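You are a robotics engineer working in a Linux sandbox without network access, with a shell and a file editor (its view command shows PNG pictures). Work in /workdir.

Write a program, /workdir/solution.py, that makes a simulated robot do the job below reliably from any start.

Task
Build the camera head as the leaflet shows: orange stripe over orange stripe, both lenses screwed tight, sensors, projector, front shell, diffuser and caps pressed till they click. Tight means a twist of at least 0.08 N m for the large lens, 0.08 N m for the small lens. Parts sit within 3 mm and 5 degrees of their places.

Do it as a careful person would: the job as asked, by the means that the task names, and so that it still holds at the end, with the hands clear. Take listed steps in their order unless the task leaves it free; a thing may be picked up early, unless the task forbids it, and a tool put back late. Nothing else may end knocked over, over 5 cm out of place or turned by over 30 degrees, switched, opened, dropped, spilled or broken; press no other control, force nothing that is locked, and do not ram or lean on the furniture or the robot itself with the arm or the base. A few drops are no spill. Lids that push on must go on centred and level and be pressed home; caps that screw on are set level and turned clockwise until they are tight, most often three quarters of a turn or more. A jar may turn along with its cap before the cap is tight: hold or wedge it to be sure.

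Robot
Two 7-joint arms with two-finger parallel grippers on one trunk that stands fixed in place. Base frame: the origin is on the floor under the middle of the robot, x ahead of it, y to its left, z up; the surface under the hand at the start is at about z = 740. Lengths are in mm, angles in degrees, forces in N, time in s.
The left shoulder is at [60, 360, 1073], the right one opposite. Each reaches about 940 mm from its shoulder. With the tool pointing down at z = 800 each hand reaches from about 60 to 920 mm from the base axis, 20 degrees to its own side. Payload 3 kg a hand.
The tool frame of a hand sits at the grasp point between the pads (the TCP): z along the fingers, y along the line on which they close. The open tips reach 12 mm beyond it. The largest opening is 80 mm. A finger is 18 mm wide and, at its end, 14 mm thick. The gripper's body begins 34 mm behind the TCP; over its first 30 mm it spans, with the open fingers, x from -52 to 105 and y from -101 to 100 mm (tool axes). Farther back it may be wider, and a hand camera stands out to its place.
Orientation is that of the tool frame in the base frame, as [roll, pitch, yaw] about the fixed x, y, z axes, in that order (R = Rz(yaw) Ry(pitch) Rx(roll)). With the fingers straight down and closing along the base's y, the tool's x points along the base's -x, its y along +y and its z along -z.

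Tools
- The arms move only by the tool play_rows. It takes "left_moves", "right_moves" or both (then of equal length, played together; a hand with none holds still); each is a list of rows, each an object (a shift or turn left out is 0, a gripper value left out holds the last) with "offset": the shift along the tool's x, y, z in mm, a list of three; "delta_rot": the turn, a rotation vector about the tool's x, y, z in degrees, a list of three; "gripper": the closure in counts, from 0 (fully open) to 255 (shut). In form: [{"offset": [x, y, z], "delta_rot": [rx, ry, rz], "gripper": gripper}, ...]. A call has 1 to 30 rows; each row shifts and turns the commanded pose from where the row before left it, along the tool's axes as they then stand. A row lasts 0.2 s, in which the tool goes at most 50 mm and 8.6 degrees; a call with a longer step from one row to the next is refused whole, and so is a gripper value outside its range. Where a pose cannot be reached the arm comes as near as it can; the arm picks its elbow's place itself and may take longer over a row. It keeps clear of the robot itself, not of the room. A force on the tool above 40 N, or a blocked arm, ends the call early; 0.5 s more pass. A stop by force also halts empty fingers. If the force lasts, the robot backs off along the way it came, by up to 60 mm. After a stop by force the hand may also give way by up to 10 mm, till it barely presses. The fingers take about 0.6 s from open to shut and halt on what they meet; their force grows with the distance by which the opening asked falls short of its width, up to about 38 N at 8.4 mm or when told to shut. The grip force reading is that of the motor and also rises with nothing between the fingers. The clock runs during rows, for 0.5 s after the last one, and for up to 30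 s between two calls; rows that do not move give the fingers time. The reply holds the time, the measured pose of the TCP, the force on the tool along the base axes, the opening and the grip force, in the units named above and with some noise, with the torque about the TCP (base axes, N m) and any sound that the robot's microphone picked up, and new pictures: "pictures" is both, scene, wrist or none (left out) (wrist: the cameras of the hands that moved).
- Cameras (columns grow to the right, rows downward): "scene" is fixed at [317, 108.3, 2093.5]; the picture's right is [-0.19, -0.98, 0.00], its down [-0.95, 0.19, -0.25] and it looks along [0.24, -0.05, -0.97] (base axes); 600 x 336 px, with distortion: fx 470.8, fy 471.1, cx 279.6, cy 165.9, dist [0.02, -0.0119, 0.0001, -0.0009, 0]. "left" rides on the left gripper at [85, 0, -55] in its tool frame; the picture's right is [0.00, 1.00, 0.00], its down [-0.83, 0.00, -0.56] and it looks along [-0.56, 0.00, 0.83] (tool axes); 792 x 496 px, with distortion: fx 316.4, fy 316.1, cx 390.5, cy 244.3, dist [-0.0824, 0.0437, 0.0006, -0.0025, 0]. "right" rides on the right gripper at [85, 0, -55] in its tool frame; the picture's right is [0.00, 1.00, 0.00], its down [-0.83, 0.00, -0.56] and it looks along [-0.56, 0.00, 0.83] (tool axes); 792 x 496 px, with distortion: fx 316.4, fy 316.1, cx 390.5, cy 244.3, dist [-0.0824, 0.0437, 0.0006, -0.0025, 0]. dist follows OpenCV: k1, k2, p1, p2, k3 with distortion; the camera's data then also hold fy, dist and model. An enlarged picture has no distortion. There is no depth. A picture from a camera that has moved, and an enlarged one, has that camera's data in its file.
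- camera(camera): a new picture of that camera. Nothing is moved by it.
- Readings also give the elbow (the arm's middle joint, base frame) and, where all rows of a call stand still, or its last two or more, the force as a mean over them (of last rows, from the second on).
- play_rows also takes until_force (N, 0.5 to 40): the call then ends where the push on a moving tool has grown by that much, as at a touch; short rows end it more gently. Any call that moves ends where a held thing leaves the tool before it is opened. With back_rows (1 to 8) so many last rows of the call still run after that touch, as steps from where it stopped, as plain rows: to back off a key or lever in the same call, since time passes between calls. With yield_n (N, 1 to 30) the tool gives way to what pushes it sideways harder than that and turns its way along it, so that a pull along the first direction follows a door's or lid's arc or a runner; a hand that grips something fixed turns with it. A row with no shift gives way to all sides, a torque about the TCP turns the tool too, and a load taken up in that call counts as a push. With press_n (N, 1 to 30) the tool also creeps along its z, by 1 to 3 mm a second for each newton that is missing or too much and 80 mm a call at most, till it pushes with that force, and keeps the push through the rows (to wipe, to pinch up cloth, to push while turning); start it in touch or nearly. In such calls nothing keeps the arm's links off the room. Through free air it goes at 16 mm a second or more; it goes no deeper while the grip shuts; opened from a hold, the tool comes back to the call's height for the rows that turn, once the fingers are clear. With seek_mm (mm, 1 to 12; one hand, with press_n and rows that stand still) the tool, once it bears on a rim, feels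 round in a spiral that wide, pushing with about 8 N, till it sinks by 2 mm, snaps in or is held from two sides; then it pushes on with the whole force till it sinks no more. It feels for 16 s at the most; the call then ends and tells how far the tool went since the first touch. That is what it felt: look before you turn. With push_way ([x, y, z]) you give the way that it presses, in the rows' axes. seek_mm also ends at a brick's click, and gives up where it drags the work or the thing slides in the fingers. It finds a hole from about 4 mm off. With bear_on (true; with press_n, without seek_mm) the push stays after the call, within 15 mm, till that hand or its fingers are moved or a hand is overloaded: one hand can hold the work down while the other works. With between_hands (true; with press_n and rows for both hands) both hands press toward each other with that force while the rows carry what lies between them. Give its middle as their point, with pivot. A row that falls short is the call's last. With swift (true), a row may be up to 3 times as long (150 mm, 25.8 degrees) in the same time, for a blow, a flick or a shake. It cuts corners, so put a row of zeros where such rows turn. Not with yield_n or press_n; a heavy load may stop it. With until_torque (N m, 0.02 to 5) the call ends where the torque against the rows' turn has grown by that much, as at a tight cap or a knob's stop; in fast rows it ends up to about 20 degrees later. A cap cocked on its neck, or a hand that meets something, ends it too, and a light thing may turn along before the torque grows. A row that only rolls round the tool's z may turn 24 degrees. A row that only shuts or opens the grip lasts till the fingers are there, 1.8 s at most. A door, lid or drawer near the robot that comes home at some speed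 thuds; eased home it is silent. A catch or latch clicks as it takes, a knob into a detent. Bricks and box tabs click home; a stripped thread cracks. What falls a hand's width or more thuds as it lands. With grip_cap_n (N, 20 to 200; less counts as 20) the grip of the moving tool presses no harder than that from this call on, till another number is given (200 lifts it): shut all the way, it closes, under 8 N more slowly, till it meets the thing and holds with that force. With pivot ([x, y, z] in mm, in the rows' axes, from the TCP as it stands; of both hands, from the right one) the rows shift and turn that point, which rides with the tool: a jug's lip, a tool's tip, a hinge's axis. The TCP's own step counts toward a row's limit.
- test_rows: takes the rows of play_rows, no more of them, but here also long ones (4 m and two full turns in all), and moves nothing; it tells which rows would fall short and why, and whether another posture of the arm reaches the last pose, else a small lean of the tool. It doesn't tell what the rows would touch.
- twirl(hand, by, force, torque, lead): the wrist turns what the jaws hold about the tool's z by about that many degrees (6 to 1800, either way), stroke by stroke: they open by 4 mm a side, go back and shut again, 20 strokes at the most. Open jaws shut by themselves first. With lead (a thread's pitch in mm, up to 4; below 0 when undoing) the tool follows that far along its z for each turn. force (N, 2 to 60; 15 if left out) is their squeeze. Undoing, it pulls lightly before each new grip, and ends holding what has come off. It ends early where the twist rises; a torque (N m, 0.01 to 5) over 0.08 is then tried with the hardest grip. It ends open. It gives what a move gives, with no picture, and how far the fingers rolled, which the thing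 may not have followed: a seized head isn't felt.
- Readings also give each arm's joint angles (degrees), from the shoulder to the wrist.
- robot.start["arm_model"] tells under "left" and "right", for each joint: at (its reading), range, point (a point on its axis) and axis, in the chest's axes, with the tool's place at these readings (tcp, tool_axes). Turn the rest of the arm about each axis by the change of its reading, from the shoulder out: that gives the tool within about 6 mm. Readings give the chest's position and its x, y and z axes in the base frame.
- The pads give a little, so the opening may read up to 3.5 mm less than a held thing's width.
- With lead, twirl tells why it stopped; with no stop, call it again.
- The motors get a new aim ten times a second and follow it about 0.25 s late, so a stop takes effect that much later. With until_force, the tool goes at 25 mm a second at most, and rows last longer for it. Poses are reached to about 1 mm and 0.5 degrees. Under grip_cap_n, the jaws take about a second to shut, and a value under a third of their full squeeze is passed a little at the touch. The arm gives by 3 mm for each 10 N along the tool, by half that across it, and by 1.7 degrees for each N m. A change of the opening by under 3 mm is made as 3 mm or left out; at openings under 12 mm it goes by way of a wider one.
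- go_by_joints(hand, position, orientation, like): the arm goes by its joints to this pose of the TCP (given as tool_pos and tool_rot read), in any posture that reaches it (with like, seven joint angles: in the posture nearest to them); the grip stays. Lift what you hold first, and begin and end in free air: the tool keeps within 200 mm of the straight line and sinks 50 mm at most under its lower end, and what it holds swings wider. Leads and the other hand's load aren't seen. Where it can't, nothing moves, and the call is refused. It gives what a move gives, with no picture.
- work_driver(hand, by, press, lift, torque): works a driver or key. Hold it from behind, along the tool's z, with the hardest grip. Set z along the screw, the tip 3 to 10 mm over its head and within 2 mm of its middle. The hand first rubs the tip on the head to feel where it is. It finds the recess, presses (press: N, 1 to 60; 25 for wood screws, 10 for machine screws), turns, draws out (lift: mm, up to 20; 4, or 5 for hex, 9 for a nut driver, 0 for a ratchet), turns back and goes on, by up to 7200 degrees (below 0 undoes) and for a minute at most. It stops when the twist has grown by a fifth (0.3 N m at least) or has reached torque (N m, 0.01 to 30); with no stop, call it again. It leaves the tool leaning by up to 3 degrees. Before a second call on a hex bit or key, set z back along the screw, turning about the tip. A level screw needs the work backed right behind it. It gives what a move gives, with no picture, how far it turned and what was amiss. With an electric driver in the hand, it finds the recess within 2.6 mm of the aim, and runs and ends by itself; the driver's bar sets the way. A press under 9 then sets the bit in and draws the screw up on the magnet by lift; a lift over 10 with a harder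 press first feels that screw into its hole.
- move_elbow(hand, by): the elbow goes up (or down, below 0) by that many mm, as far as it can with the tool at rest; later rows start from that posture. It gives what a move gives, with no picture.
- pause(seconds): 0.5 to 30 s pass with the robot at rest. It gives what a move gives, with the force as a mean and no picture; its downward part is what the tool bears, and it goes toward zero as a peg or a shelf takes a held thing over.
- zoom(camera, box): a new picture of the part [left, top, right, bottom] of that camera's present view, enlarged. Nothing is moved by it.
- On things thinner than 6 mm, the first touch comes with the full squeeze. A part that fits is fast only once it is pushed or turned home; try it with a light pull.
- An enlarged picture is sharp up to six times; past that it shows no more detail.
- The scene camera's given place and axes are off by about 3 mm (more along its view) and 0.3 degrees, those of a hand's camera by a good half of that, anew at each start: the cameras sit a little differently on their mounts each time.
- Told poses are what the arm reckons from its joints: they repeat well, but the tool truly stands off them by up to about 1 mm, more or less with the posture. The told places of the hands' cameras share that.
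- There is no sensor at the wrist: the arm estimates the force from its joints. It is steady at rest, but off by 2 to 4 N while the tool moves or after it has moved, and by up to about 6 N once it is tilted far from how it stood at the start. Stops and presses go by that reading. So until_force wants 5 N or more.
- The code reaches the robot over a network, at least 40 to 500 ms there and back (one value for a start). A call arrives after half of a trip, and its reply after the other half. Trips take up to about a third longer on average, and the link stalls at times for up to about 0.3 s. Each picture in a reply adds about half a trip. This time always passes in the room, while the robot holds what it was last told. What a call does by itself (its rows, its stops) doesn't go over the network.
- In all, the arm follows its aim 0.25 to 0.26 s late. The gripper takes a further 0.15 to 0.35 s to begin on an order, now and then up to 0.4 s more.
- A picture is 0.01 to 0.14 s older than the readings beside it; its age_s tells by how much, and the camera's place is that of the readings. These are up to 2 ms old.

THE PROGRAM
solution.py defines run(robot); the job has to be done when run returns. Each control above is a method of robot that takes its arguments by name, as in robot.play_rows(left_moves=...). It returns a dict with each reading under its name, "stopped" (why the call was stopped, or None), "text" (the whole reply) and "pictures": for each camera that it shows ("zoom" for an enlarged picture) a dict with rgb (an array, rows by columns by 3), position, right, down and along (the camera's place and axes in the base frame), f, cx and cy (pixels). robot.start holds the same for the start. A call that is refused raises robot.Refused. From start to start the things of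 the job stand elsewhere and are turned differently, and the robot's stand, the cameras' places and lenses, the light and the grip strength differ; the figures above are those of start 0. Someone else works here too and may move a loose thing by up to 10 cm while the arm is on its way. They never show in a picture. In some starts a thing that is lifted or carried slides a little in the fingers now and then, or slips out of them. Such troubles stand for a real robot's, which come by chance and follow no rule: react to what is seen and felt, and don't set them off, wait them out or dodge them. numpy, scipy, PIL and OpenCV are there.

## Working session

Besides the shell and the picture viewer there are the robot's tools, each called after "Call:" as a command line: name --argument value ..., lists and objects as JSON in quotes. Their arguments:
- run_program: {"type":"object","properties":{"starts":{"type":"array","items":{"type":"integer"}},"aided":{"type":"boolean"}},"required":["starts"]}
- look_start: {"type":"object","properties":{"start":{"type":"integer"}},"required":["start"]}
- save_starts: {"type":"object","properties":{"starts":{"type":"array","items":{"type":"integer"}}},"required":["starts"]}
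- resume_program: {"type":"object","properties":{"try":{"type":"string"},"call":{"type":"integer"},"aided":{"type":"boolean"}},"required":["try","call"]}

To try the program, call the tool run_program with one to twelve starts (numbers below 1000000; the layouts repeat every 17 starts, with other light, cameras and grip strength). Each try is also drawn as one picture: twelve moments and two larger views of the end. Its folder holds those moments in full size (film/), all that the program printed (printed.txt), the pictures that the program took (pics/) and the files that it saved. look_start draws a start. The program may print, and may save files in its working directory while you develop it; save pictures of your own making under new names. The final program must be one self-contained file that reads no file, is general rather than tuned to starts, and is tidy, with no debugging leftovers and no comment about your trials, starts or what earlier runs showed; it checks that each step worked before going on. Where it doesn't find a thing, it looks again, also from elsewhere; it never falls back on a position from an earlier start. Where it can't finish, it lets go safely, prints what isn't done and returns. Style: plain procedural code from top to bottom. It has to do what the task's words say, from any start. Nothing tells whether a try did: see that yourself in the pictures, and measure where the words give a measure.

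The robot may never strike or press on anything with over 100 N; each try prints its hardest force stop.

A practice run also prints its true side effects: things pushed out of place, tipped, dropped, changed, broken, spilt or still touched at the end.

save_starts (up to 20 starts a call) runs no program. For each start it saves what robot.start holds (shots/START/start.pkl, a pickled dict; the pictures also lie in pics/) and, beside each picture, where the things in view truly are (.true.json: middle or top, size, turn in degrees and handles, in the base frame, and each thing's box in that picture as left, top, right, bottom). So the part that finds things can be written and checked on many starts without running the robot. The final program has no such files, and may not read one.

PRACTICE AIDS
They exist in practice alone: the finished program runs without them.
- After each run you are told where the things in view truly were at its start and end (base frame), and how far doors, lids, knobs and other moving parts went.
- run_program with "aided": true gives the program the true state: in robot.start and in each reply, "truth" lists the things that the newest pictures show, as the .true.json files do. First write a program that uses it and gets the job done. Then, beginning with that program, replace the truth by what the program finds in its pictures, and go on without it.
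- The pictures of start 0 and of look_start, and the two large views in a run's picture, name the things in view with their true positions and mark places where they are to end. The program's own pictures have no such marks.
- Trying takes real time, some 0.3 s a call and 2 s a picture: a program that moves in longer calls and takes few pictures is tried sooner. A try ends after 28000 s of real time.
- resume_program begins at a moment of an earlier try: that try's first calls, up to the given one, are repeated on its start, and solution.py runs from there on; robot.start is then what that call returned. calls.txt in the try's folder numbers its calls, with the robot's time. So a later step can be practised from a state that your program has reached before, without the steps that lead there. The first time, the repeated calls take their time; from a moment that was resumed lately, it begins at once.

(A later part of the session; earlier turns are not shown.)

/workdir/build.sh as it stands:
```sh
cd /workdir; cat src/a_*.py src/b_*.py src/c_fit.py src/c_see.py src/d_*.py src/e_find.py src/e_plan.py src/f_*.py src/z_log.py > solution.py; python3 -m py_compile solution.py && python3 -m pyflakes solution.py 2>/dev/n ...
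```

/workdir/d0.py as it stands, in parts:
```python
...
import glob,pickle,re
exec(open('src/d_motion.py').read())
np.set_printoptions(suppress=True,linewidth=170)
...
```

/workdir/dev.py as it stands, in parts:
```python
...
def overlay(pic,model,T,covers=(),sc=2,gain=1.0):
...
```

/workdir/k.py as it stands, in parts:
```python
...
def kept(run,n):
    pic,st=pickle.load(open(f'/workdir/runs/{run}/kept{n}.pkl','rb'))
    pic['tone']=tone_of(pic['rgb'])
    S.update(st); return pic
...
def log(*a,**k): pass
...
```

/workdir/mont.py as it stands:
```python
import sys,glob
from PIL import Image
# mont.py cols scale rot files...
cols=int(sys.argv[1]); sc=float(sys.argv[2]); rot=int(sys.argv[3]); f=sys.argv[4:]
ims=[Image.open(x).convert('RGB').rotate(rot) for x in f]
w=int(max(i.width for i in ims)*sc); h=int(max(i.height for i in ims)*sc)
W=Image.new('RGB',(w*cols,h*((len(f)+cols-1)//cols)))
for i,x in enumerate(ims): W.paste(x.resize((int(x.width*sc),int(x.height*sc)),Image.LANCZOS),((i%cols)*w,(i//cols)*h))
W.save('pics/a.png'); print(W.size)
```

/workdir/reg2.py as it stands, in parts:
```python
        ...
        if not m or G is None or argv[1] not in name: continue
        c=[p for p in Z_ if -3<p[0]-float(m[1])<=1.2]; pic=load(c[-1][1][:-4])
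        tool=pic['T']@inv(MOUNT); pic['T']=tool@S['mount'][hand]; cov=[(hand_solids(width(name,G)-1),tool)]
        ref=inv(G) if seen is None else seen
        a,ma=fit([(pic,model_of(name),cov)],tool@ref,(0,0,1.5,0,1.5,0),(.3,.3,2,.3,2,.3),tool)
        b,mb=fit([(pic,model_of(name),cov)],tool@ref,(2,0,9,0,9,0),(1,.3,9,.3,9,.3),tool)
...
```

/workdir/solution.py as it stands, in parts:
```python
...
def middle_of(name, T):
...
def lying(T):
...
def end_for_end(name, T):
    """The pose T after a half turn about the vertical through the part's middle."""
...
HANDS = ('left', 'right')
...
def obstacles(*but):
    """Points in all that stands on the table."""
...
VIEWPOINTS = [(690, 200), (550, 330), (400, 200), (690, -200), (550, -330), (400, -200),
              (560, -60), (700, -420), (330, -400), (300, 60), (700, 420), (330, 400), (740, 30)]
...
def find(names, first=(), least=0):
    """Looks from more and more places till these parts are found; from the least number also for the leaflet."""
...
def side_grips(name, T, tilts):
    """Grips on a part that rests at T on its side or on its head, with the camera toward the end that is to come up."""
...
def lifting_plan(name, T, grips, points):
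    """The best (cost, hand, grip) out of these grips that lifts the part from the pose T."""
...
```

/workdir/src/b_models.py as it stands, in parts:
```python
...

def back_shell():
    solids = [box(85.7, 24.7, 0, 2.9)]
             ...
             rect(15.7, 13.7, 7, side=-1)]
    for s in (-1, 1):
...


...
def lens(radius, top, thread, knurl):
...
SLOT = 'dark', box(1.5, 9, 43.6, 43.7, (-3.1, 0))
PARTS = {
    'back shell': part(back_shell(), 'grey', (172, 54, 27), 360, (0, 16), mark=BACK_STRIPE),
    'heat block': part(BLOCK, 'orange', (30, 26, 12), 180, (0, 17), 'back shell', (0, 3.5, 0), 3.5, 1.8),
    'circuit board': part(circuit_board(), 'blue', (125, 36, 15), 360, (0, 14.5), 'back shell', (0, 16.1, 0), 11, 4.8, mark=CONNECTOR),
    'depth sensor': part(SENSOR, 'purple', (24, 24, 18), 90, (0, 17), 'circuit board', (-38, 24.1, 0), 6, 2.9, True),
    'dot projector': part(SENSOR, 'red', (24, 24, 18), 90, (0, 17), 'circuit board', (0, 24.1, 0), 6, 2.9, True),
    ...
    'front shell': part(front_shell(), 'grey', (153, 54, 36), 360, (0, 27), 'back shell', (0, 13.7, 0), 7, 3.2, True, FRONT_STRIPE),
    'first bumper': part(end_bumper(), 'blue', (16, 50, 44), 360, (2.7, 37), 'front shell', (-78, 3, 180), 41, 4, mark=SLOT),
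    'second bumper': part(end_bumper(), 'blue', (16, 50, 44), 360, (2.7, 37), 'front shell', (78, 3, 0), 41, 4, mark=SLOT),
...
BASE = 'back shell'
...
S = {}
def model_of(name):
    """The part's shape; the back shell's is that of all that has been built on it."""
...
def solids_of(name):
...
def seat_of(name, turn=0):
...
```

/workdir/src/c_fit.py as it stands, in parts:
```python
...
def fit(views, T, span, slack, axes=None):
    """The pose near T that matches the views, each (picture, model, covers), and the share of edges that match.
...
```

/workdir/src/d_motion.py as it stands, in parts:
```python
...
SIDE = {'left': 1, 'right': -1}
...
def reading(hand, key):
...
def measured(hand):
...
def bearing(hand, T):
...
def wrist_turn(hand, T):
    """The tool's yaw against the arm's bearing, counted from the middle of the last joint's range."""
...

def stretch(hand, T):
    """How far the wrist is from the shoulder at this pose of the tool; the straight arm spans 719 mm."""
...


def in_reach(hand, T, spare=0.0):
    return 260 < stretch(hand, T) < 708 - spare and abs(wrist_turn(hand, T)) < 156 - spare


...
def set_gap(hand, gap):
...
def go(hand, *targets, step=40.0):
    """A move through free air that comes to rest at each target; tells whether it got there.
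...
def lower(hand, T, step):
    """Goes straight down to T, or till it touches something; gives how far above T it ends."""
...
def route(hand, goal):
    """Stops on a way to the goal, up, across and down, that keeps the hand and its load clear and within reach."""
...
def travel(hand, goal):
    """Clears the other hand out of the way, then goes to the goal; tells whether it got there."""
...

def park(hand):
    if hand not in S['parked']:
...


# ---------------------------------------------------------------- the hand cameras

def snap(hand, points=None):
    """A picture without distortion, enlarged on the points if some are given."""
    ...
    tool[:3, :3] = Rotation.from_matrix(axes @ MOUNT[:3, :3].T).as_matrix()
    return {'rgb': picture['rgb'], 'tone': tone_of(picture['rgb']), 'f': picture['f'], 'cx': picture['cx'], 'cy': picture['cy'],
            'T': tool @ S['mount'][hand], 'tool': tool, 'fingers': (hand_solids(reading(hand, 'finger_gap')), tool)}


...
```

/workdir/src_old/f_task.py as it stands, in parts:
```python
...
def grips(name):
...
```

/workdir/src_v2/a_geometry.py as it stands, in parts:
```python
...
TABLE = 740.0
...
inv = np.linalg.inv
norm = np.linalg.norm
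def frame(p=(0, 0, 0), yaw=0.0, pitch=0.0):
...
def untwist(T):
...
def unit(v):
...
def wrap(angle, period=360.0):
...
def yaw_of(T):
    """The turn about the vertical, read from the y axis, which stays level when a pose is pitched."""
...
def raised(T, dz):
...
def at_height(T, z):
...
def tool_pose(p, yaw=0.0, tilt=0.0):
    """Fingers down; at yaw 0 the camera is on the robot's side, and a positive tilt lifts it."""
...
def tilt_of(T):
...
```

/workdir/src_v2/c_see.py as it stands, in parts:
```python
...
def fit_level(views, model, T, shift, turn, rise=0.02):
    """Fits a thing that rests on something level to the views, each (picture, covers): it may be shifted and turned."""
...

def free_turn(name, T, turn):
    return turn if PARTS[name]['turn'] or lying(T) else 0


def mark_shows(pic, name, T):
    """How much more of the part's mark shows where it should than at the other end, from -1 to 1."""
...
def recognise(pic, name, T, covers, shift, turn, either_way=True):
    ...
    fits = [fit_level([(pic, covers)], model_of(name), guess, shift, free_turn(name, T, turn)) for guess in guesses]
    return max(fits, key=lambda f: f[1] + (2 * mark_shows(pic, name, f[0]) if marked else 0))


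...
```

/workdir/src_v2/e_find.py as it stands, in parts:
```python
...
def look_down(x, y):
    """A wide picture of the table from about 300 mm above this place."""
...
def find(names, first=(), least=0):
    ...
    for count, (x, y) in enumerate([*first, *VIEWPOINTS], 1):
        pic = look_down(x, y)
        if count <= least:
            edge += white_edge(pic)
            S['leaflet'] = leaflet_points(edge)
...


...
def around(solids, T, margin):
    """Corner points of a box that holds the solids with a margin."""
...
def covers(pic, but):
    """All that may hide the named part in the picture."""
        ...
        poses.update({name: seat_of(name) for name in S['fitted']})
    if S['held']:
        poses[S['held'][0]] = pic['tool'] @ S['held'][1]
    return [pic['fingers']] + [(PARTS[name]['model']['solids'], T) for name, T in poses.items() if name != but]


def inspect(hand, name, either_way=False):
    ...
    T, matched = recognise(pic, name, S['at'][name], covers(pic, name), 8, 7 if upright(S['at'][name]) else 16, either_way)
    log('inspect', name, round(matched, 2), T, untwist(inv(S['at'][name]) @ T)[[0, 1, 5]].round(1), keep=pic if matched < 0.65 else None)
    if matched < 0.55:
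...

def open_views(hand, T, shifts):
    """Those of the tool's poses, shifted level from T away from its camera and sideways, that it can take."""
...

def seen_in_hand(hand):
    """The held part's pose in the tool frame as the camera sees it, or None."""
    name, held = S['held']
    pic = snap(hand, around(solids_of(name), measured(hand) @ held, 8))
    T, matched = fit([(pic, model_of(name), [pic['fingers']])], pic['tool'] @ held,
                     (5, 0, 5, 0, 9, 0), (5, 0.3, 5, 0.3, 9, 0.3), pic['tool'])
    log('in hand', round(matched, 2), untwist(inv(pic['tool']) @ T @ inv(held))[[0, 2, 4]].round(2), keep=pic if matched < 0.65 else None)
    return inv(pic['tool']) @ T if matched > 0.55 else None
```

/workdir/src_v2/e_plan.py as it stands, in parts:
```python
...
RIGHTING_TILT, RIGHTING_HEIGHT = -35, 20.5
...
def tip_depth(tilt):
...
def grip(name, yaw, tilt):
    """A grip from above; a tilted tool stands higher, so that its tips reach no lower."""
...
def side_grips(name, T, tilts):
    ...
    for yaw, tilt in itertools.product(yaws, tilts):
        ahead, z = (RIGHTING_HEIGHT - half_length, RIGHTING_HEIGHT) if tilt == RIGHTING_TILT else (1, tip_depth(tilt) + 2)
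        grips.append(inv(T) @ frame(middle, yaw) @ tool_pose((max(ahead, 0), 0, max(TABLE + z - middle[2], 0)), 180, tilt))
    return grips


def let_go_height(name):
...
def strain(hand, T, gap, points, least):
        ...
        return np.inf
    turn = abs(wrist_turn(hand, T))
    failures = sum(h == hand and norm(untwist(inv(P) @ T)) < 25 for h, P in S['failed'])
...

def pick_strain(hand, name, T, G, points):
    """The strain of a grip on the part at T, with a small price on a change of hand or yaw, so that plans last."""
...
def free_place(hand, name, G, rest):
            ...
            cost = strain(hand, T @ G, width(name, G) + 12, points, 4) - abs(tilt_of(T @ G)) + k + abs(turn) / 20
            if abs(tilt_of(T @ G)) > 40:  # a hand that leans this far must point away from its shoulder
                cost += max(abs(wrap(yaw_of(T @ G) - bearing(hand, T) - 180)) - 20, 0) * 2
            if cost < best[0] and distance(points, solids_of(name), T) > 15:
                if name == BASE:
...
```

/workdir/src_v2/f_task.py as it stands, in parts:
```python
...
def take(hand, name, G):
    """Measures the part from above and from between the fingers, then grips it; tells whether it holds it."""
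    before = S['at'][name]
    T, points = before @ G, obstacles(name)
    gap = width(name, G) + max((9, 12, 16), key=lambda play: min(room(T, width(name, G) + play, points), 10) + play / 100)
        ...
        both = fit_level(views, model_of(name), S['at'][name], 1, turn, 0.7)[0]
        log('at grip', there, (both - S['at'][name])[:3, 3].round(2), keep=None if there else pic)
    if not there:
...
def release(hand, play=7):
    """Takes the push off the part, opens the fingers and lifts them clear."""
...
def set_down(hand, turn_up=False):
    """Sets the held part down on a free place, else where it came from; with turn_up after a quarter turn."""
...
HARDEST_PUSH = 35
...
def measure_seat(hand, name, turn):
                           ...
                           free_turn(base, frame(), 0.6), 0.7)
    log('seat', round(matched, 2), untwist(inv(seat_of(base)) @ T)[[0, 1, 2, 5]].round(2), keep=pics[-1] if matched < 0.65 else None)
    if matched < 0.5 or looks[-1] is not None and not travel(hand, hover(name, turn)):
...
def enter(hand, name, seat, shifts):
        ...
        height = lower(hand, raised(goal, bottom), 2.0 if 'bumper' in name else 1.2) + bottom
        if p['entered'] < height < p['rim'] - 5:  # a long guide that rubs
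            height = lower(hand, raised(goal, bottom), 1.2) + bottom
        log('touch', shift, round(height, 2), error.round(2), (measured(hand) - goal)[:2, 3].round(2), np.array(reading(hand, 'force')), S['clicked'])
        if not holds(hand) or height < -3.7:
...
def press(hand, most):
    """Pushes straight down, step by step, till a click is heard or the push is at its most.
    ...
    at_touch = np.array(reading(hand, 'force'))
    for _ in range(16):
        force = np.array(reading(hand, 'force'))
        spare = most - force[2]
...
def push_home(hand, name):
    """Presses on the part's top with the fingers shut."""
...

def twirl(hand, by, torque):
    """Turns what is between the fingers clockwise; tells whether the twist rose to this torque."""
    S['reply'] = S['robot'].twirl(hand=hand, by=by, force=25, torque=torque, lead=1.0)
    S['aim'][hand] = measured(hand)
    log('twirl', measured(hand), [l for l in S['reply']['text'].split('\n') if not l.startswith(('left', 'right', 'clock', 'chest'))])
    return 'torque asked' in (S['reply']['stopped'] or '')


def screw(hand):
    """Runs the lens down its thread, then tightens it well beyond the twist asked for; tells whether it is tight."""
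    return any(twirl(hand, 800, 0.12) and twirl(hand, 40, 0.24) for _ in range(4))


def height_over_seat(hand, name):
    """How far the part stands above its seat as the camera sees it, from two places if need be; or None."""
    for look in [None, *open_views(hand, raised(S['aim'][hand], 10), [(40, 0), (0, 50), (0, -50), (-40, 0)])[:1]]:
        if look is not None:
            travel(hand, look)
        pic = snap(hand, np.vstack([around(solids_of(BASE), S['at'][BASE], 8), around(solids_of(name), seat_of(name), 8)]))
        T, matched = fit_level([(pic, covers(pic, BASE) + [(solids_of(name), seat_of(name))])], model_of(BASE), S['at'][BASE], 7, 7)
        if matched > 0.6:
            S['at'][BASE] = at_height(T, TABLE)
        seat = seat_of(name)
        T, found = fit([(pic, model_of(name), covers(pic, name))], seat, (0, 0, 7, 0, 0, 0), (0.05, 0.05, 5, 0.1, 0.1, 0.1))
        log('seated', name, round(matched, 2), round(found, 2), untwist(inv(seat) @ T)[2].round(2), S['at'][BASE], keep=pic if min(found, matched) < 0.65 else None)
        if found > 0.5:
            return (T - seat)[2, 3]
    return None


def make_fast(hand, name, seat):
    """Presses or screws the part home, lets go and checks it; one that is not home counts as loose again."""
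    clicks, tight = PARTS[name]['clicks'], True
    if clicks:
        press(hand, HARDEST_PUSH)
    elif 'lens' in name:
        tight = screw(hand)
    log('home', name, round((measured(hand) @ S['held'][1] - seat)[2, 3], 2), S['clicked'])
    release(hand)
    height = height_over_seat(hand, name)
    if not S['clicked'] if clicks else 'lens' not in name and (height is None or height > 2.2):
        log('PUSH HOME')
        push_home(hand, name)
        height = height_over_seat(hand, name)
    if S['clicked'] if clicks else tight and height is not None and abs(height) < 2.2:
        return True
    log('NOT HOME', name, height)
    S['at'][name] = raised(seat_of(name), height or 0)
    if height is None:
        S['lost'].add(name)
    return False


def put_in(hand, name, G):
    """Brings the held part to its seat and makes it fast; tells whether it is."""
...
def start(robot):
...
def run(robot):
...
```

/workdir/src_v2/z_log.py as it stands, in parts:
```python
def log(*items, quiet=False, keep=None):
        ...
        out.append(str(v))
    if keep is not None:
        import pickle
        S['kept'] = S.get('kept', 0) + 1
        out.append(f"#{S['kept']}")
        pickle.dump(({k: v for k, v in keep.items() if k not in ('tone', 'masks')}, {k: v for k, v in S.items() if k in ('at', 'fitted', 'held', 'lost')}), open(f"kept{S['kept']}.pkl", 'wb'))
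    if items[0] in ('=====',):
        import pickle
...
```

```bash
cd /workdir && python3 - <<'E'
s=open('reg2.py').read()
s=s.replace("        T,w=(b","        if f'{run[-3:]}:{m[1]}' in argv: Image.fromarray(overlay(pic,model_of(name),a,cov,sc=1,gain=1.8)[::-1,::-1][40:480,70:720]).save(f'/tmp/o_{run[-3:]}_{m[1]}.png'); print(ma,mb,untwist(inv(tool)@a@G)[[0,2,4]].round(1),untwist(inv(tool)@b@G)[[0,2,4]].round(1))\n        T,w=(b")
open('reg2.py','w').write(s)
E
rm -f /tmp/o_*; python3 reg2.py bumper 121:373 121:402 121:463 133:407 | grep -v '|'; python3 mont.py 2 1 0 /tmp/o_*
```

```text
0.708569632491228 0.703580070255648 [ 0.1  1.1 -0. ] [ 0.3  1.  -0.2]
0.8034822191064924 0.8432995525199672 [0.  0.2 0.2] [-0.5  0.4  0.9]
0.6016517286440296 0.8183647666921554 [-0.1 -0.4 -0.6] [-2.3  1.  -4.1]
0.6611445175386729 0.7496686790482053 [-0.2  0.9 -1.1] [-2.2  2.  -1.2]
(1300, 880)
```

View /workdir/pics/a.png

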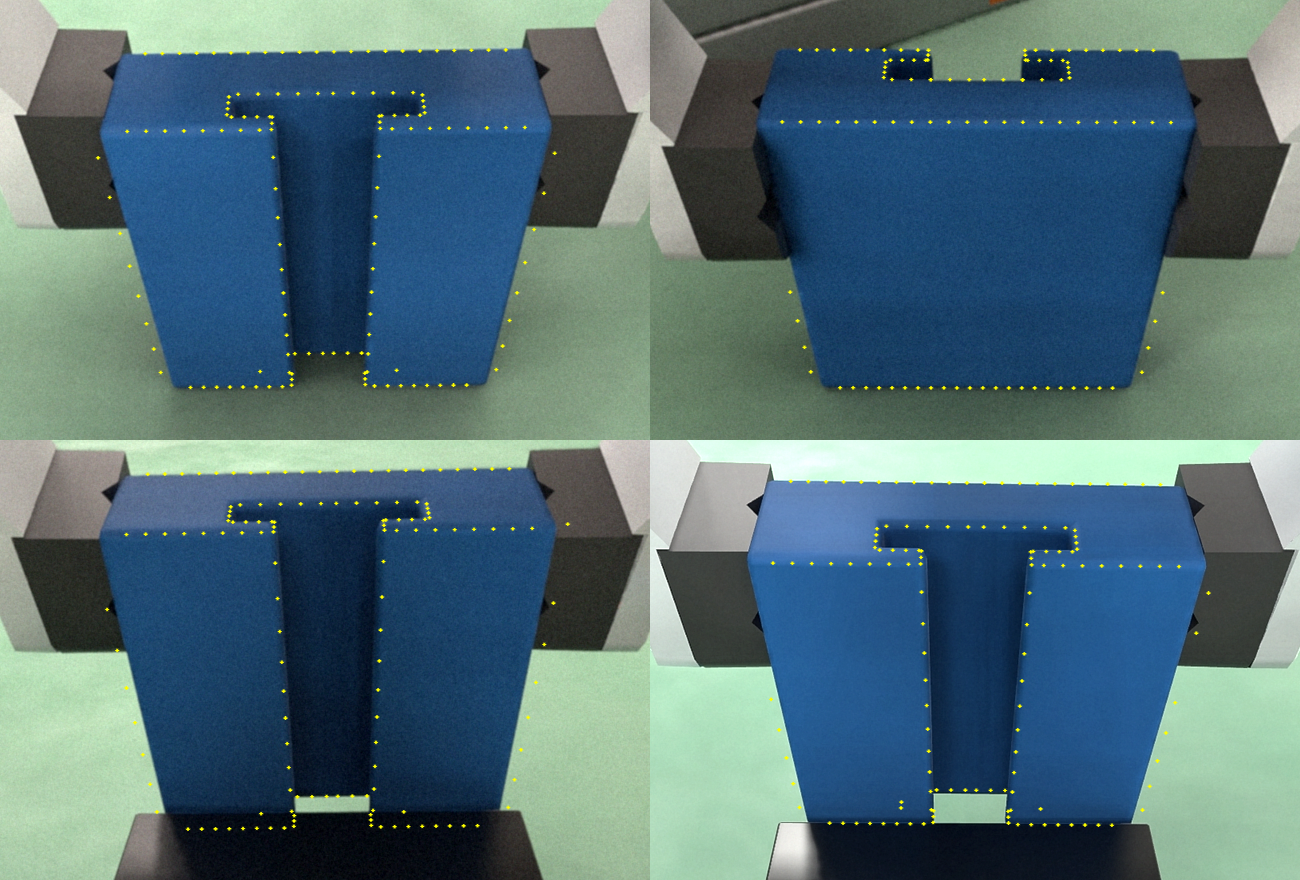

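```bash
cd /workdir && python3 - <<'E'
s=open('reg2.py').read()
s=s.replace("ref=inv(G) if","M=model_of(name); M=dict(M,edges=M['edges']*np.r_[1,.956,np.ones(11)],solids=M['solids']*[1,.956,1,.956,1,1,1]) if 'bumper' in name else M\n        ref=inv(G) if").replace("(pic,model_of(name),cov)","(pic,M,cov)").replace("c=[p for p in Z_ if -3<p[0]-float(m[1])<=1.2]","c=[p for p in Z_ if -3<p[0]-float(m[1])<=1.0]")
open('reg2.py','w').write(s)
E
python3 reg2.py bumper | cut -c1-300
```

```text
119 | .92 .92*[-0.2,11.3,-1.6] .93 .96 | .94 .96 | .89 .90 .91
120 | .90 .94 | .33*[-0.1,-7.7,1.4] .48*[3.0,1.8,7.9] | .90[0.1,1.3,-0.1] .87 .81[0.1,0.2,-2.0] .88[-0.0,-0.0,1.7] .87 .88 .90 | .90 .88
121 | .89[0.2,1.0,-0.1] .88 | .92 .93 | .61 .90 .77 .88 | | | | | | | | | | | | | | |
123 | .95 .90 | .33 .36 | .93[0.0,1.0,0.5] .94*[-0.3,10.5,-0.4] .93 .91 .94*[0.4,6.2,-3.2] | .95[-0.2,1.1,-0.3] .96 .95
124 | .89 .90 .87 .90 .90 .89 | | | | | .91 .91 .96[-0.0,-0.3,4.7] | .89 .91 | .93 | .94[0.1,1.2,-0.1] .96
126 | .94[0.3,0.8,-0.1] .00 .92[0.2,-0.5,6.1] .92 .91 .92 .92 | .91 .94 .83 .92 .93 .92 .90 | .95 .92 .91 | .90[0.5,-1.3,0.8] .89
128 | .88 .92 .88 .92 .90 .90 .90 | .95 .94 | .90 .43*[1.1,6.1,9.1] .49 .46 | .89 .94 | .89[0.7,1.3,0.8] .93 .77
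129 | .93[-0.2,0.8,-0.4] .95[-0.2,0.1,1.6] | .87 .90 .83
130 | .89 .92 .88 .87 .89 .88 .89 | .92[0.0,0.9,-0.2] .93 .90 .91 .90 .93 .90 | .96 .97 .97 | .96[-0.1,1.0,-0.1] .95 .94[-0.1,-0.2,3.0] .96 .96 .96 .95 | .96[0.3,1.0,0.2] .95 .95
132 | .89 .89 .85 .90 .90 .91 .92 | .89 .93 | .91 .97 .94
133 | .97 .96 | .87[-0.2,0.9,0.1] .92 .87
135 | .87 .89 | .91 .97 .91 .92 .91 .91 .93 | .97 .94 .93
```

```bash
cd /workdir && sed -n '/===== first bumper/,/===== small/p' runs/025_start130/log.txt | grep -E "plan|touch|seat |SLID|inspect back" | cut -c1-105 | awk 'NR<=24 || NR>44' | head -48; echo; sed -n '/===== second bumper/,/===== small/p' runs/025_start135/log.txt | grep -E "plan|touch|seat |SLID|inspect back" | cut -c1-105 | head -12
```

```text
367 plan first bumper True 19.8 right (0, 0)
386 inspect back shell 0.97 (663.4 -123.2 740.0 y-94.2) [-0.1 1 0]
388 seat 0.96 [-0.02 0.46 0.85 0.09]
388 SLID first bumper [-5.7 -0.2 3.1 0 7.1 0] False
394 touch (0, 0) 37.75 [0.55 1.29] [0.25 1.39] [-0.8 3.6 -1.2] False
398 touch (0, 0.7) 39.65 [0.55 0.34] [0.55 0.14] [-0.7 0.1 1.1] False
402 touch (0, -0.7) 37.15 [0.25 -0.06] [0.15 0.34] [-0.9 -0.5 0.4] False
405 touch (0.8, 0) 39.45 [0.19 0.19] [0.79 0.29] [-0.7 -0.2 0.4] False
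409 touch (-0.8, 0) 37.15 [0.51 0.39] [0.81 0.69] [-1.2 0.3 1] False
412 touch (0.8, 0.8) 39.65 [0.09 -0.37] [0.79 0.63] [-1.6 0.4 0.5] False
416 touch (-0.8, -0.8) 39.65 [0.21 0.25] [0.41 0.65] [-2.2 0.5 0.5] False
420 touch (-0.8, 0.8) 39.75 [0.51 0.63] [0.21 0.93] [-2.2 0.2 1] False
423 touch (0.8, -0.8) 39.95 [-0.31 0.65] [0.29 0.85] [-2 0.6 -0.1] False
427 touch (0, 1.4) 39.75 [0.95 -0.01] [0.25 1.19] [-1.1 0.4 0.9] False
430 touch (0, -1.4) 39.85 [0.45 0.39] [0.75 0.39] [-0.6 1.2 1.2] False
434 touch (1.6, 0.4) 39.65 [0.13 0.97] [0.43 0.57] [-0.7 0.7 1.7] False
437 touch (-1.6, -0.4) 39.75 [0.67 0.92] [0.97 0.92] [-1.2 0.9 2] False
441 touch (1.6, -0.4) 39.65 [0.74 0.72] [1.04 0.62] [-1.3 0.4 1.6] False
444 touch (-1.6, 0.4) 37.85 [0.06 0.86] [0.36 0.96] [0.6 0 -1.7] False
456 plan first bumper True 19.7 left (180, 0)
479 inspect back shell 0.97 (661.9 -128.0 740.0 y-94.6) [4.9 -1.1 -0.4]
482 seat 0.98 [-0.21 0.01 0.24 0.08]
487 touch (0, 0) 40.9 [0.29 -0.29] [0.49 -0.39] [-1.3 2 -0.4] False
491 touch (0, 0.7) 41.1 [-0.31 -0.23] [0.59 -0.33] [-1 0.8 0.4] False
589 plan second bumper True 21.7 right (180, 0)
615 inspect back shell 0.94 (663.4 -127.4 740.0 y-94.5) [-1.6 1.6 0.1]
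617 seat 0.93 [0.37 -0.34 0.82 0.24]
622 touch (0, 0) 41.35 [-0.5 0.15] [-0.5 0.05] [-0.9 0.5 0.6] False
626 touch (0, 0.7) 41.65 [0.4 -0.2] [-0.2 -1] [-0.4 1.1 0.5] False
633 touch (0, -0.7) 20.85 [-0.6 0.01] [-0.2 0.51] [-0.8 0.8 -0.1] False
634 SLID second bumper [0.7 0.1 -0.6 0 2.2 0] False
642 touch (0.8, 0) 18.33 [-0.04 -0.32] [-0.44 -0.42] [-1.7 0.5 -1.7] False
646 touch (-0.8, 0) 43.73 [-0.22 -0.02] [-0.72 -0.12] [-0.6 0.3 -0.4] False
650 touch (0.8, 0.8) 43.83 [0.36 0.92] [0.16 0.52] [0.4 -0.6 0.4] False
653 touch (-0.8, -0.8) 43.13 [0.28 0.73] [-0.02 0.23] [0 0.2 -0.9] False
656 touch (-0.8, 0.8) 43.83 [0.28 0.42] [0.18 0.12] [-0.9 -0.7 0] False
660 touch (0.8, -0.8) 43.53 [-0.14 -0.06] [-0.24 0.04] [-1.1 0.1 0.3] False
663 touch (0, 1.4) 43.63 [0.12 0.47] [0.12 0.27] [-1.6 0 0.2] False
666 touch (0, -1.4) 43.63 [0.13 0.58] [0.23 0.78] [-1.3 0 0.4] False
669 touch (1.6, 0.4) 43.83 [0.9 0.15] [0.9 -0.05] [-0.7 -0.6 1] False
673 touch (-1.6, -0.4) 43.83 [-0.06 0.2] [0.14 0.1] [-0.3 -0.1 -0.2] False
676 touch (1.6, -0.4) 43.53 [0.4 -0.29] [0.4 -0.39] [0 0.4 -0.9] False
679 touch (-1.6, 0.4) 43.73 [0.34 -0.06] [0.44 -0.06] [0.2 1.3 -1.3] False
687 SLID second bumper [0.8 0.1 -0.4 0 0.1 0] False
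694 plan second bumper True 49.0 right (180, 0)
706 SLID second bumper [-1.1 0.2 1 0.2 1.2 -0.2] True
710 inspect back shell 0.9 (663.4 -126.8 740.0 y-94.7) [-0.6 0 -0.2]
712 seat 0.88 [0.32 -0.29 0.6 0.28]

425 plan second bumper True 18.0 left (180, 0)
446 inspect back shell 0.89 (686.6 -33.7 740.0 y-179.6) [-0.1 -0.1 0]
448 seat 0.87 [-0.08 -0.01 0.07 0.03]
453 touch (0, 0) 41.3 [-0.45 0.66] [-0.15 0.56] [0.4 0 -0.1] False
456 touch (0, 0.7) 41.3 [0.26 -0.04] [-0.14 -0.14] [1.7 0.3 0.4] False
465 touch (0, -0.7) 4.8 [0.15 0.36] [0.15 0.76] [2.9 0.3 -1.4] False
469 touch (0.8, 0) 37.9 [-0.65 0.26] [-0.25 0.16] [1.6 -1.6 -1.8] False
472 touch (-0.8, 0) 41.2 [-0.05 0.57] [-0.05 0.87] [2 -0.4 -1.7] False
475 touch (0.8, 0.8) 41.4 [-0.34 0.66] [-0.44 0.66] [1 0.5 -0.3] False
479 touch (-0.8, -0.8) 41.0 [-0.26 0.07] [0.04 -0.03] [0.8 0 0.4] False
482 touch (-0.8, 0.8) 41.4 [0.26 0.47] [0.16 0.27] [1.1 -0.6 -0.4] False
489 touch (0.8, -0.8) 15.5 [-0.46 0.46] [-0.26 0.86] [1.4 0.9 0.7] False
```

```bash
cd /workdir && python3 - <<'E'
def sub(p,a,b,n=1):
    s=open(p).read(); assert s.count(a)>=1,(p,a); open(p,'w').write(s.replace(a,b))
def cut(p,a,b,new):
    s=open(p).read(); i=s.index(a); j=s.index(b,i) if b else len(s); open(p,'w').write(s[:i]+new+s[j:])

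# ---- in hand
cut('src/e_find.py','def seen_in_hand(',None,'''def seen_in_hand(hand):
    """The held part's pose in the tool frame as the camera sees it, or None.

    Between the pads it can slide downward and swing; it is taken to have gone far only if that fits clearly better."""
    name, held = S['held']
    pic = snap(hand, around(solids_of(name), measured(hand) @ held, 12))
    model = squeezed(model_of(name), 0.956) if 'bumper' in name else model_of(name)
    views, T = [(pic, model, covers(pic, name))], pic['tool'] @ S['seen']
    sideways = 12 * max(abs(pic['tool'][2, 0]), abs((S['taken at'] @ inv(held))[2, 0]))
    near = fit(views, T, (0, 0, 1.5, 0, 1.5, 0), (0.3 + sideways / 6, 0.3, 2, 0.3, 2, 0.3), pic['tool'])
    far = fit(views, T, (2 + sideways, 0, 13, 0, 9, 0), (1 + sideways, 0.3, 13, 0.3, 9, 0.3), pic['tool'])
    T, matched = far if far[1] > near[1] + 0.08 else near
    log('in hand', round(near[1], 2), round(far[1], 2), untwist(inv(pic['tool']) @ T @ inv(held))[[0, 2, 4]].round(2), keep=pic)
    return inv(pic['tool']) @ T if matched > 0.55 else None
''')
sub('src/b_models.py','def back_shell():','''def squeezed(model, share):
    """The model made narrower along its y, as rubber is in a grip."""
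    solids, edges = model['solids'].copy(), model['edges'].copy()
    solids[:, [1, 3]] *= share
    edges[:, 1] *= share
    return {'solids': solids, 'edges': edges}


def back_shell():''')
sub('src/e_find.py',"    if S['held']:\n        poses[S['held'][0]]","    if S['held'] and S['held'][0] != but:\n        poses[S['held'][0]]")
sub('src/b_models.py',"41, 4, mark=SLOT","41, 33, mark=SLOT")
sub('src/f_task.py',"""        if p['entered'] < height < p['rim'] - 5:  # a long guide that rubs
            height = lower(hand, raised(goal, bottom), 1.2) + bottom
""","")
sub('src/f_task.py',"    for _ in range(16):\n        force","    for _ in range(24):\n        force")
# ---- hysteresis
sub('src/c_see.py',"""    return max(fits, key=lambda f: f[1] + (2 * mark_shows(pic, name, f[0]) if marked else 0))""",
"""    return max(fits, key=lambda f: f[1] + (2 * mark_shows(pic, name, f[0]) if marked else 0.08 * (f is fits[0])))""")
# ---- posture
cut('src/d_motion.py','def stretch(','def in_reach(','''def wrist_of(hand, T):
    """The way from the shoulder to the wrist at this pose of the tool."""
    axis = T[:3, 2]
    d = T[:3, 3] - 207 * axis - S['shoulder'][hand]
    return d - 88 * unit(d - axis * (d @ axis))


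def stretch(hand, T):
    """How far the wrist is from the shoulder; the straight arm spans 719 mm."""
    return norm(wrist_of(hand, T))


def wrist_bend(hand, T):
    """How far the tool is bent in from the line of the forearm, and how far to the side, with the elbow up."""
    d = wrist_of(hand, T)
    at_wrist = np.arccos(min((d @ d + 393 ** 2 - 327 ** 2) / (2 * 393 * norm(d)), 1))
    forearm = 78 + np.degrees(np.arcsin(unit(d)[2]) - at_wrist)
    outward, sideways, up = T[:3, 2] @ frame(yaw=np.degrees(np.arctan2(d[1], d[0])))[:3, :3]
    return forearm - np.degrees(np.arctan2(outward, -up)), abs(np.degrees(np.arcsin(sideways)))


''')
cut('src/d_motion.py','def park(','# ---------------------------------------------------------------- the hand cameras','''def elbow_astray(hand):
    return abs(reading(hand, 'joint angles')[2]) > 65


def park(hand):
    """Takes the hand to its own side, and brings the elbow back up if it has swung round."""
    if hand not in S['parked']:
        T = tool_pose((380, 440 * SIDE[hand], TABLE + 230))
        if go(hand, *route(hand, T), step=45) and elbow_astray(hand):
            log('ELBOW', hand, reading(hand, 'joint angles'))
            S['reply'] = S['robot'].go_by_joints(hand=hand, position=T[:3, 3].tolist(), orientation=[180, 0, 180],
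                                                 like=S['robot'].start[f'{hand}_joint angles'])
            S['aim'][hand] = measured(hand)
            log('now', reading(hand, 'joint angles'), measured(hand))
        S['parked'].add(hand)


''')
sub('src/f_task.py',"""    before = S['at'][name]
    T, points""","""    if elbow_astray(hand):
        park(hand)
    before = S['at'][name]
    T, points""")
cut('src/e_plan.py',"    turn = abs(wrist_turn(hand, T))","def pick_strain",'''    bend, aside = wrist_bend(hand, T)
    turn = abs(wrist_turn(hand, T)) + np.degrees(np.arctan2(aside, max(bend, 0) + 20))
    failures = sum(h == hand and norm(untwist(inv(P) @ T)) < 25 for h, P in S['failed'])
    return (max(stretch(hand, T) - 675, 0) / 2 + max(turn - 120, 0) / 2 + turn / 30 + 3 * max(aside / 2 - bend - 5, 0)
            + abs(tilt_of(T)) + 3 * max(least + 7 - clear, 0) + 35 * failures)


''')
sub('src/e_plan.py',"""            if abs(tilt_of(T @ G)) > 40:  # a hand that leans this far must point away from its shoulder
                cost += max(abs(wrap(yaw_of(T @ G) - bearing(hand, T) - 180)) - 20, 0) * 2
""","")
sub('src/e_plan.py',"""        ahead, z = (RIGHTING_HEIGHT - half_length, RIGHTING_HEIGHT) if tilt == RIGHTING_TILT else (1, tip_depth(tilt) + 2)
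        grips.append(inv(T) @ frame(middle, yaw) @ tool_pose((max(ahead, 0), 0, max(TABLE + z - middle[2], 0)), 180, tilt))
""","""        ahead, z = (RIGHTING_HEIGHT - half_length, RIGHTING_HEIGHT) if tilt == RIGHTING_TILT else (1, tip_depth(tilt) + 2)
        half_height = middle[2] - TABLE
        above = max(z - half_height, half_height - 14, 0)
        grips.append(inv(T) @ frame(middle, yaw) @ tool_pose((max(ahead, 0), 0, above), 180, tilt))
""")
# ---- seat check
cut('src/f_task.py','def height_over_seat(','def put_in(','''def height_over_seat(hand, name):
    """How far the part stands above its seat as the camera sees it, from two places if need be; or None.

    The assembly is measured anew, as it may have shifted, or turned along with a lens."""
    for look in [None, *open_views(hand, raised(S['aim'][hand], 10), [(40, 0), (0, 50), (0, -50), (-40, 0)])[:1]]:
        if look is not None:
            travel(hand, look)
        pic = snap(hand, np.vstack([around(solids_of(BASE), S['at'][BASE], 12), around(solids_of(name), seat_of(name), 8)]))
        views = [(pic, covers(pic, BASE) + [(solids_of(name), seat_of(name))])]
        guesses = [seat_of(name, turn) @ inv(PARTS[name]['seat']) for turn in (range(0, -41, -8) if 'lens' in name else [0])]
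        T, matched = max((fit_level(views, model_of(BASE), T, 6, 5) for T in guesses), key=lambda f: f[1])
        if matched > 0.55:
            S['at'][BASE] = at_height(T, TABLE)
        seat = seat_of(name)
        T, found = fit([(pic, model_of(name), covers(pic, name))], raised(seat, PARTS[name]['rim'] / 2),
                       (0, 0, PARTS[name]['rim'] / 2 + 3, 0, 0, 0), (0.2, 0.2, 20, 0.1, 0.1, 0.1))
        log('seated', name, round(matched, 2), round(found, 2), untwist(inv(seat) @ T)[2].round(2), S['at'][BASE], keep=pic)
        if min(matched, found) > 0.55:
            return (T - seat)[2, 3]
    return None


def make_fast(hand, name, seat):
    """Presses or screws the part home, lets go and checks it; one that is not home counts as loose again."""
    clicks = PARTS[name]['clicks']
    if 'lens' in name:
        if not screw(hand):
            unscrew(hand)
            return False
    elif clicks or (measured(hand) @ S['held'][1] - seat)[2, 3] > 3:
        press(hand, HARDEST_PUSH if clicks else 14)
    log('home', name, round((measured(hand) @ S['held'][1] - seat)[2, 3], 2), S['clicked'])
    release(hand)
    height = height_over_seat(hand, name)
    if 'lens' in name:
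        return True
    if not S['clicked'] if clicks else height is not None and height > 2.2:
        log('PUSH HOME')
        push_home(hand, name)
        height = height_over_seat(hand, name)
    if S['clicked'] if clicks else height is not None and abs(height) < 2.2:
        return True
    log('NOT HOME', name, height)
    S['at'][name] = raised(seat_of(name), height or 0)
    if height is None:
        S['lost'].add(name)
    return False


''')
cut('src/f_task.py','def twirl(','def height_over_seat(','''def twirl(hand, by, torque):
    """Turns what is between the fingers, clockwise above zero; tells whether the twist rose to this torque."""
    S['reply'] = S['robot'].twirl(hand=hand, by=by, force=25, torque=torque, lead=float(np.sign(by)))
    S['aim'][hand] = measured(hand)
    log('twirl', measured(hand), S['reply'].get('fingers rolled'), S['reply']['stopped'])
    return 'torque asked' in (S['reply']['stopped'] or '')


def screw(hand):
    """Runs the lens down its thread and tightens it well beyond the twist asked for; tells whether it is tight.

    A lens that gets tight in under three turns is cocked."""
    rolled = 0
    for _ in range(5):
        stopped = twirl(hand, 800, 0.12)
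        rolled += S['reply']['fingers rolled']
        if stopped and twirl(hand, 40, 0.24):
            return rolled > 1080
    return False


def unscrew(hand):
    """Turns the lens back out and keeps hold of it."""
    twirl(hand, -1800, 0.6)
    set_gap(hand, 0)


''')
cut('src/z_log.py',"    if keep is not None:","    if items[0]","""    if keep is not None:
        import pickle
        out.append(f"#{keep['n']}")
        pickle.dump(({k: v for k, v in keep.items() if k not in ('tone', 'masks', 'rgb')}, {k: v for k, v in S.items() if k in ('at', 'fitted', 'held', 'lost', 'seen', 'taken at')}), open(f"kept{keep['n']}.pkl", 'wb'))
""")
sub('src/d_motion.py',"    return {'rgb': picture['rgb'], 'tone'","    S['n'] = S.get('n', 0) + 1  # log\n    return {'n': S['n'], 'rgb': picture['rgb'], 'tone'")
import re
for p in ('src/e_find.py','src/f_task.py'):
    s=open(p).read(); s=s.replace("keep=pic if matched < 0.65 else None","keep=pic").replace("keep=None if there else pic","keep=pic").replace("keep=pics[-1] if matched < 0.65 else None","keep=pics[-1]"); open(p,'w').write(s)
sub('k.py',"    pic['tone']=","    if 'rgb' not in pic:\n        import glob\n        pic['rgb']=np.array(Image.open(sorted(glob.glob(f'/workdir/runs/{run}/pics/*_zoom.png'),key=lambda f:int(f.split('/')[-1].split('_')[0]))[int(n)-1]).convert('RGB'))\n    pic['tone']=")
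sub('src/c_see.py',"def free_turn(","def free_turn(")
sub('src/e_find.py',"        pic = look_down(x, y)\n","        pic = look_down(x, y)\n        log('look', x, y, keep=pic)\n")
E
sh build.sh; cat d2.py | head -50
```

```text
from d0 import *
import time,sys
S['fitted']=[BASE]
t0=time.time(); out={}
for st,pics,tr in data():
    seen=[]; paper=[]
    for p in pics:
        seen+=sightings(p,list(PARTS)); paper+=white_edge(p)
    got=identify(seen,list(PARTS)); msg=[]
    for name in PARTS:
        if name not in got: msg.append('MISSING '+name); continue
        sc,T=got[name]; c=middle_of(name,T)
        t=min([t for t in tr if t['name']==name or 'bumper' in name and 'bumper' in t['name']],key=lambda t:norm(c[:2]-t['centre'][:2]))
        d=norm(c[:2]-t['centre'][:2]); per=PARTS[name]['turn']
        dy=wrap(yaw_of(T)-t['yaw'],per) if per else 0
        ly=(not upright(T))!=(t['name']=='small lens' and t['centre'][2]<753)
        if d>6 or abs(dy)>5 or ly or sc<.62: msg.append(f'{name} s={sc:.2f} d={d:.0f} dy={dy:.0f} {"LY" if ly else ""}')
    P=leaflet_points(paper); F=P[:45]
    lf=[t for t in tr if t['name']=='leaflet']
    print(st,msg,len(P),F[0,:2].round(),F[-1,:2].round(),round(norm(F[0]-F[-1])),F.mean(0)[:2].round(),round(np.degrees(np.arctan2(*(F[0]-F[-1])[1::-1]))), (np.round(lf[0]['centre'][:2]),round(lf[0]['yaw'])) if lf else '')
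    out[st]=({n:got[n][1] for n in got},P)
pickle.dump(out,open('layouts.pkl','wb'))
print(time.time()-t0)
```

```bash
cd /workdir && python3 - <<'E'
p='src/f_task.py'; s=open(p).read()
s=s.replace("""        if min(matched, found) > 0.55:
            return (T - seat)[2, 3]
    return None""","""        if min(matched, found) > 0.55:
            return (T - seat)[2, 3]
    if matched <= 0.55:
        S['lost'].add(BASE)
    return None""")
open(p,'w').write(s)
E
cat > x_flip.py <<'E'


def tip(name):
    for _ in range(3):
        T = S['at'][name]
        grips = side_grips(name, T, [RIGHTING_TILT])
        if lying(T):
            middle = middle_of(name, T)
            grips = [inv(T) @ frame(middle, 180) @ frame(-middle) @ T @ G for G in grips]
        cost, hand, G = lifting_plan(name, T, grips, obstacles(name))
        log('tip', name, cost, hand)
        if cost == np.inf:
            return False
        if take(hand, name, G):
            set_down(hand, turn_up=True)
            T = tool_pose(middle_of(name, S['at'][name]) + 85 * Z, bearing(hand, S['at'][name]))
            set_gap(hand, 50)
            for P in open_views(hand, T, [(55, 0), (0, 0)]):
                travel(hand, P)
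                log('PIC', name, S['at'][name], keep=snap(hand, around(solids_of(name), S['at'][name], 25)))
            return True


def run(robot):
    start(robot)
    find(list(PARTS), least=6)
    global next_plan
    next_plan = lambda name, T, points: lifting_plan(name, T, side_grips(name, end_for_end(name, T), [RIGHTING_TILT]), points) if lying(T) else (0,)
    for name in ('depth sensor', 'diffuser', 'large cap', 'heat block', 'large lens', 'small cap'):
        S['step'], S['failed'] = name, []
        log('=====', name)
        tip(name) and tip(name)
    for hand in HANDS:
        park(hand)
    for x, y in VIEWPOINTS[:7]:
        log('wide', keep=look_down(x, y))
E
sh build.sh; cat x_flip.py >> solution.py
```

```text
(no output)
```

Call:
run_program --starts '[3]'

```text
start 3: the program ran to its end; ended at 456 s after 285 calls; force stops 0; side effects: none; picture: runs/026_start3/film.png
truly, at the start (base frame, mm): camera back shell middle [541.0, -86.0, 753.0], turned -12.0 degrees; copper heat block middle [734.0, -70.0, 746.0], turned 154.0 degrees; circuit board middle [561.0, 58.0, 747.0], turned 130.0 degrees; end bumper middle [505.0, -221.0, 762.0], turned 72.0 degrees; end bumper middle [528.0, 181.0, 762.0], turned 59.0 degrees; depth sensor middle [685.0, -8.0, 749.0], turned -178.0 degrees; dot projector middle [698.0, 161.0, 749.0], turned -119.0 degrees; colour sensor middle [754.0, 239.0, 749.0], turned -20.0 degrees; camera front shell middle [505.0, -356.0, 758.0], turned -63.0 degrees; large lens middle [582.0, -211.0, 758.0], turned -102.0 degrees; large lens cap middle [744.0, -220.0, 746.0], turned -57.0 degrees; small lens middle [683.0, -297.0, 755.0], turned -107.0 degrees; small lens cap middle [812.0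, -336.0, 746.0], turned 171.0 degrees; projector diffuser middle [743.0, -277.0, 747.0], turned 78.0 degrees
truly, at the end (base frame, mm): camera back shell middle [541.0, -86.0, 753.0], turned -12.0 degrees; copper heat block middle [680.0, 61.0, 755.0], turned -70.0 degrees; circuit board middle [561.0, 58.0, 747.0], turned 130.0 degrees; end bumper middle [505.0, -221.0, 762.0], turned 72.0 degrees; end bumper middle [528.0, 181.0, 762.0], turned 59.0 degrees; depth sensor middle [399.0, 39.0, 752.0], turned 132.0 degrees; dot projector middle [698.0, 161.0, 749.0], turned -119.0 degrees; colour sensor middle [754.0, 239.0, 749.0], turned -20.0 degrees; camera front shell middle [505.0, -356.0, 758.0], turned -63.0 degrees; large lens middle [382.0, -81.0, 758.0], turned 66.0 degrees; large lens cap middle [742.0, -216.0, 746.0], turned -57.0 degrees; small lens middle [683.0, -297.0, 755.0], turned -107.0 degrees; small lens cap middle [814.0, -335.0, 746.0], turned 172.0 degrees; projector diffuser middle [762.0, -240.0, 749.0], turned -49.0 degrees; leaflet middle [918.0, -81.0, 873.0], turned -85.0 degrees
```

```bash
cd /workdir && sed -n '/=====/,$p' runs/026_start3/log.txt | cut -c1-170 | grep -vE "at grip True|gripped|wide #" | head -80
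```

```text
47 ===== depth sensor
47 tip depth sensor 57.849182010620254 right
52 inspect depth sensor 1.0 (685.3 -7.6 740.0 y2.3) [1.5 0.8 -0.6] #12
60 in hand 0.98 0.98 [-0.28 -0.2 1.09] #14
62 set down depth sensor None
64 in hand 0.98 0.98 [-0.14 -0.29 1.07] #15
77 PIC depth sensor (685.3 -7.6 740.0 y2.3) #16
79 PIC depth sensor (685.3 -7.6 740.0 y2.3) #17
79 tip depth sensor 61.335001921835165 right
84 inspect depth sensor 1.0 (684.9 -7.8 740.0 y2.5) [-0.4 -0.3 0.2] #18
92 in hand 0.98 0.98 [-0.29 -0.08 1.58] #20
92 SLID depth sensor [-0.3 0 -0.1 0.1 1.6 -0.1] True
94 set down depth sensor (393.3 34.0 752.0 y40.4 lean90)
100 in hand 0.91 1.0 [0 1.45 1.98] #21
100 SLID depth sensor [0 0 1.5 0 2 0] False
112 PIC depth sensor (393.3 34.0 752.0 y40.4 lean90) #22
114 PIC depth sensor (393.3 34.0 752.0 y40.4 lean90) #23
114 ===== diffuser
114 tip diffuser 60.11042248840378 right
120 inspect diffuser 0.96 (742.4 -276.7 740.0 y0.0) [0.6 0.4 0] #24
128 DROPPED diffuser 0.0 (739.7 -287.4 760.1 y75.0 lean145) (739.4 -287.8 760.6 y75.0 lean145)
131 tip diffuser 60.04076227748282 right
135 inspect diffuser 0.12 (736.0 -286.2 740.0 y0.0) [-3.5 1.4 0] #26
135 tip diffuser 57.042521651771786 right
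138 inspect diffuser 0.12 (738.7 -294.4 740.0 y-0.0) [-0.8 -6.8 0] #27
138 ===== large cap
138 tip large cap 58.12960646757472 right
141 inspect large cap 0.97 (743.1 -218.3 740.0 y0.0) [-0.2 2.1 0] #28
150 in hand 0.84 0.8 [1.86 -1.24 -0.11] #30
150 SLID large cap [1.9 -0.3 -1.2 0 -0.1 0] True
152 set down large cap None
154 in hand 0.93 0.82 [-0.05 0.04 0.02] #31
167 PIC large cap (743.1 -218.3 740.0 y0.0) #32
169 PIC large cap (743.1 -218.3 740.0 y0.0) #33
169 tip large cap 61.39092009532264 right
174 inspect large cap 1.0 (741.7 -215.4 740.0 y0.0) [-1.4 2.9 0] #34
180 at grip False [-0.09 0.07 -0.44] #35
180 NOT THERE large cap (741.3 -217.5 759.7 y75.1 lean145) (741.1 -217.8 760.5 y75.0 lean145)
182 tip large cap 77.32136080311554 right
188 inspect large cap 0.99 (741.6 -216.1 740.0 y0.0) [-0.1 -0.7 0] #36
194 at grip False [0.06 -0.01 -0.62] #37
194 NOT THERE large cap (739.6 -214.0 760.8 y-45.0 lean145) (739.8 -214.3 760.5 y-45.0 lean145)
196 tip large cap 83.14359388049785 right
200 inspect large cap 0.89 (741.3 -216.6 740.0 y0.0) [-0.3 -0.5 0] #38
206 at grip False [-0.18 1.09 -0.04] #39
206 NOT THERE large cap (740.3 -213.8 759.5 y-75.1 lean145) (740.7 -214.2 760.5 y-75.0 lean145)
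207 ===== heat block
207 tip heat block 62.58656805098473 left
213 ELBOW right [129.8, 38.1, -139.7, 163.8, 30.8, 51.2, -36.9]
218 now [-14.8, -30.6, 0.7, 165.0, 0.9, 45.6, -14.9] (379.7 -440.5 970.1 y-0.0)
224 inspect heat block 0.97 (733.5 -70.6 740.0 y154.0) [-0.1 0.1 -0.6] #40
233 in hand 0.84 0.84 [0.34 -0.07 0.25] #42
235 set down heat block None
237 in hand 0.84 0.63 [0.38 -0.11 0.2] #43
246 tip heat block 56.552339418703134 left
249 inspect heat block 0.97 (733.9 -70.3 740.0 y154.0) [-0.2 -0.4 0] #44
258 in hand 0.84 0.72 [0.28 -0.21 0.22] #46
260 set down heat block (681.1 65.9 755.0 y79.1 lean90)
267 in hand 0.84 0.84 [0.34 -0.24 0.27] #47
282 PIC heat block (681.1 65.9 755.0 y79.1 lean90) #48
284 PIC heat block (681.1 65.9 755.0 y79.1 lean90) #49
284 ===== large lens
284 tip large lens 58.64999494027526 left
290 inspect large lens 0.73 (581.8 -211.3 740.0 y0.0) [0 -0.4 0] #50
299 in hand 0.7 0.73 [0.16 -0.32 -1.17] #52
301 set down large lens (613.9 136.9 755.0 y109.9 lean90)
307 in hand 0.79 0.72 [-0.13 -0.08 -0.85] #53
320 PIC large lens (613.9 136.9 755.0 y109.9 lean90) #54
322 PIC large lens (613.9 136.9 755.0 y109.9 lean90) #55
322 tip large lens 107.71737730224118 left
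326 inspect large lens 0.7 (613.6 137.4 755.0 y109.5 lean90) [-0.1 0.1 0] #56
335 in hand 0.98 0.98 [0.04 0.25 1.55] #58
335 SLID large lens [0 0 0.2 0 1.5 0] True
337 set down large lens (380.0 -80.0 776.0 y144.5)
342 in hand 1.0 1.0 [-0.09 0.11 0.09] #59
354 PIC large lens (380.0 -80.0 776.0 y144.5) #60
356 PIC large lens (380.0 -80.0 776.0 y144.5) #61
356 ===== small cap
356 tip small cap 61.88251829454194 right
366 inspect small cap 0.97 (811.4 -335.6 740.0 y0.0) [-0.1 -0.4 0] #62
```

```bash
cd /workdir && python3 k.py 026_start3 22,23,48,49,55,61 >/dev/null && python3 - <<'E'
from PIL import Image
im=Image.open('/workdir/pics/a.png'); W=Image.new('RGB',(1200,800))
for i in range(6): W.paste(im.crop(((i%2)*640+120,(i//2)*400,(i%2)*640+520,(i//2)*400+400)),((i%3)*400,(i//3)*400))
W.resize((900,600)).save('/workdir/pics/a.png')
E
```

```text
(no output)
```

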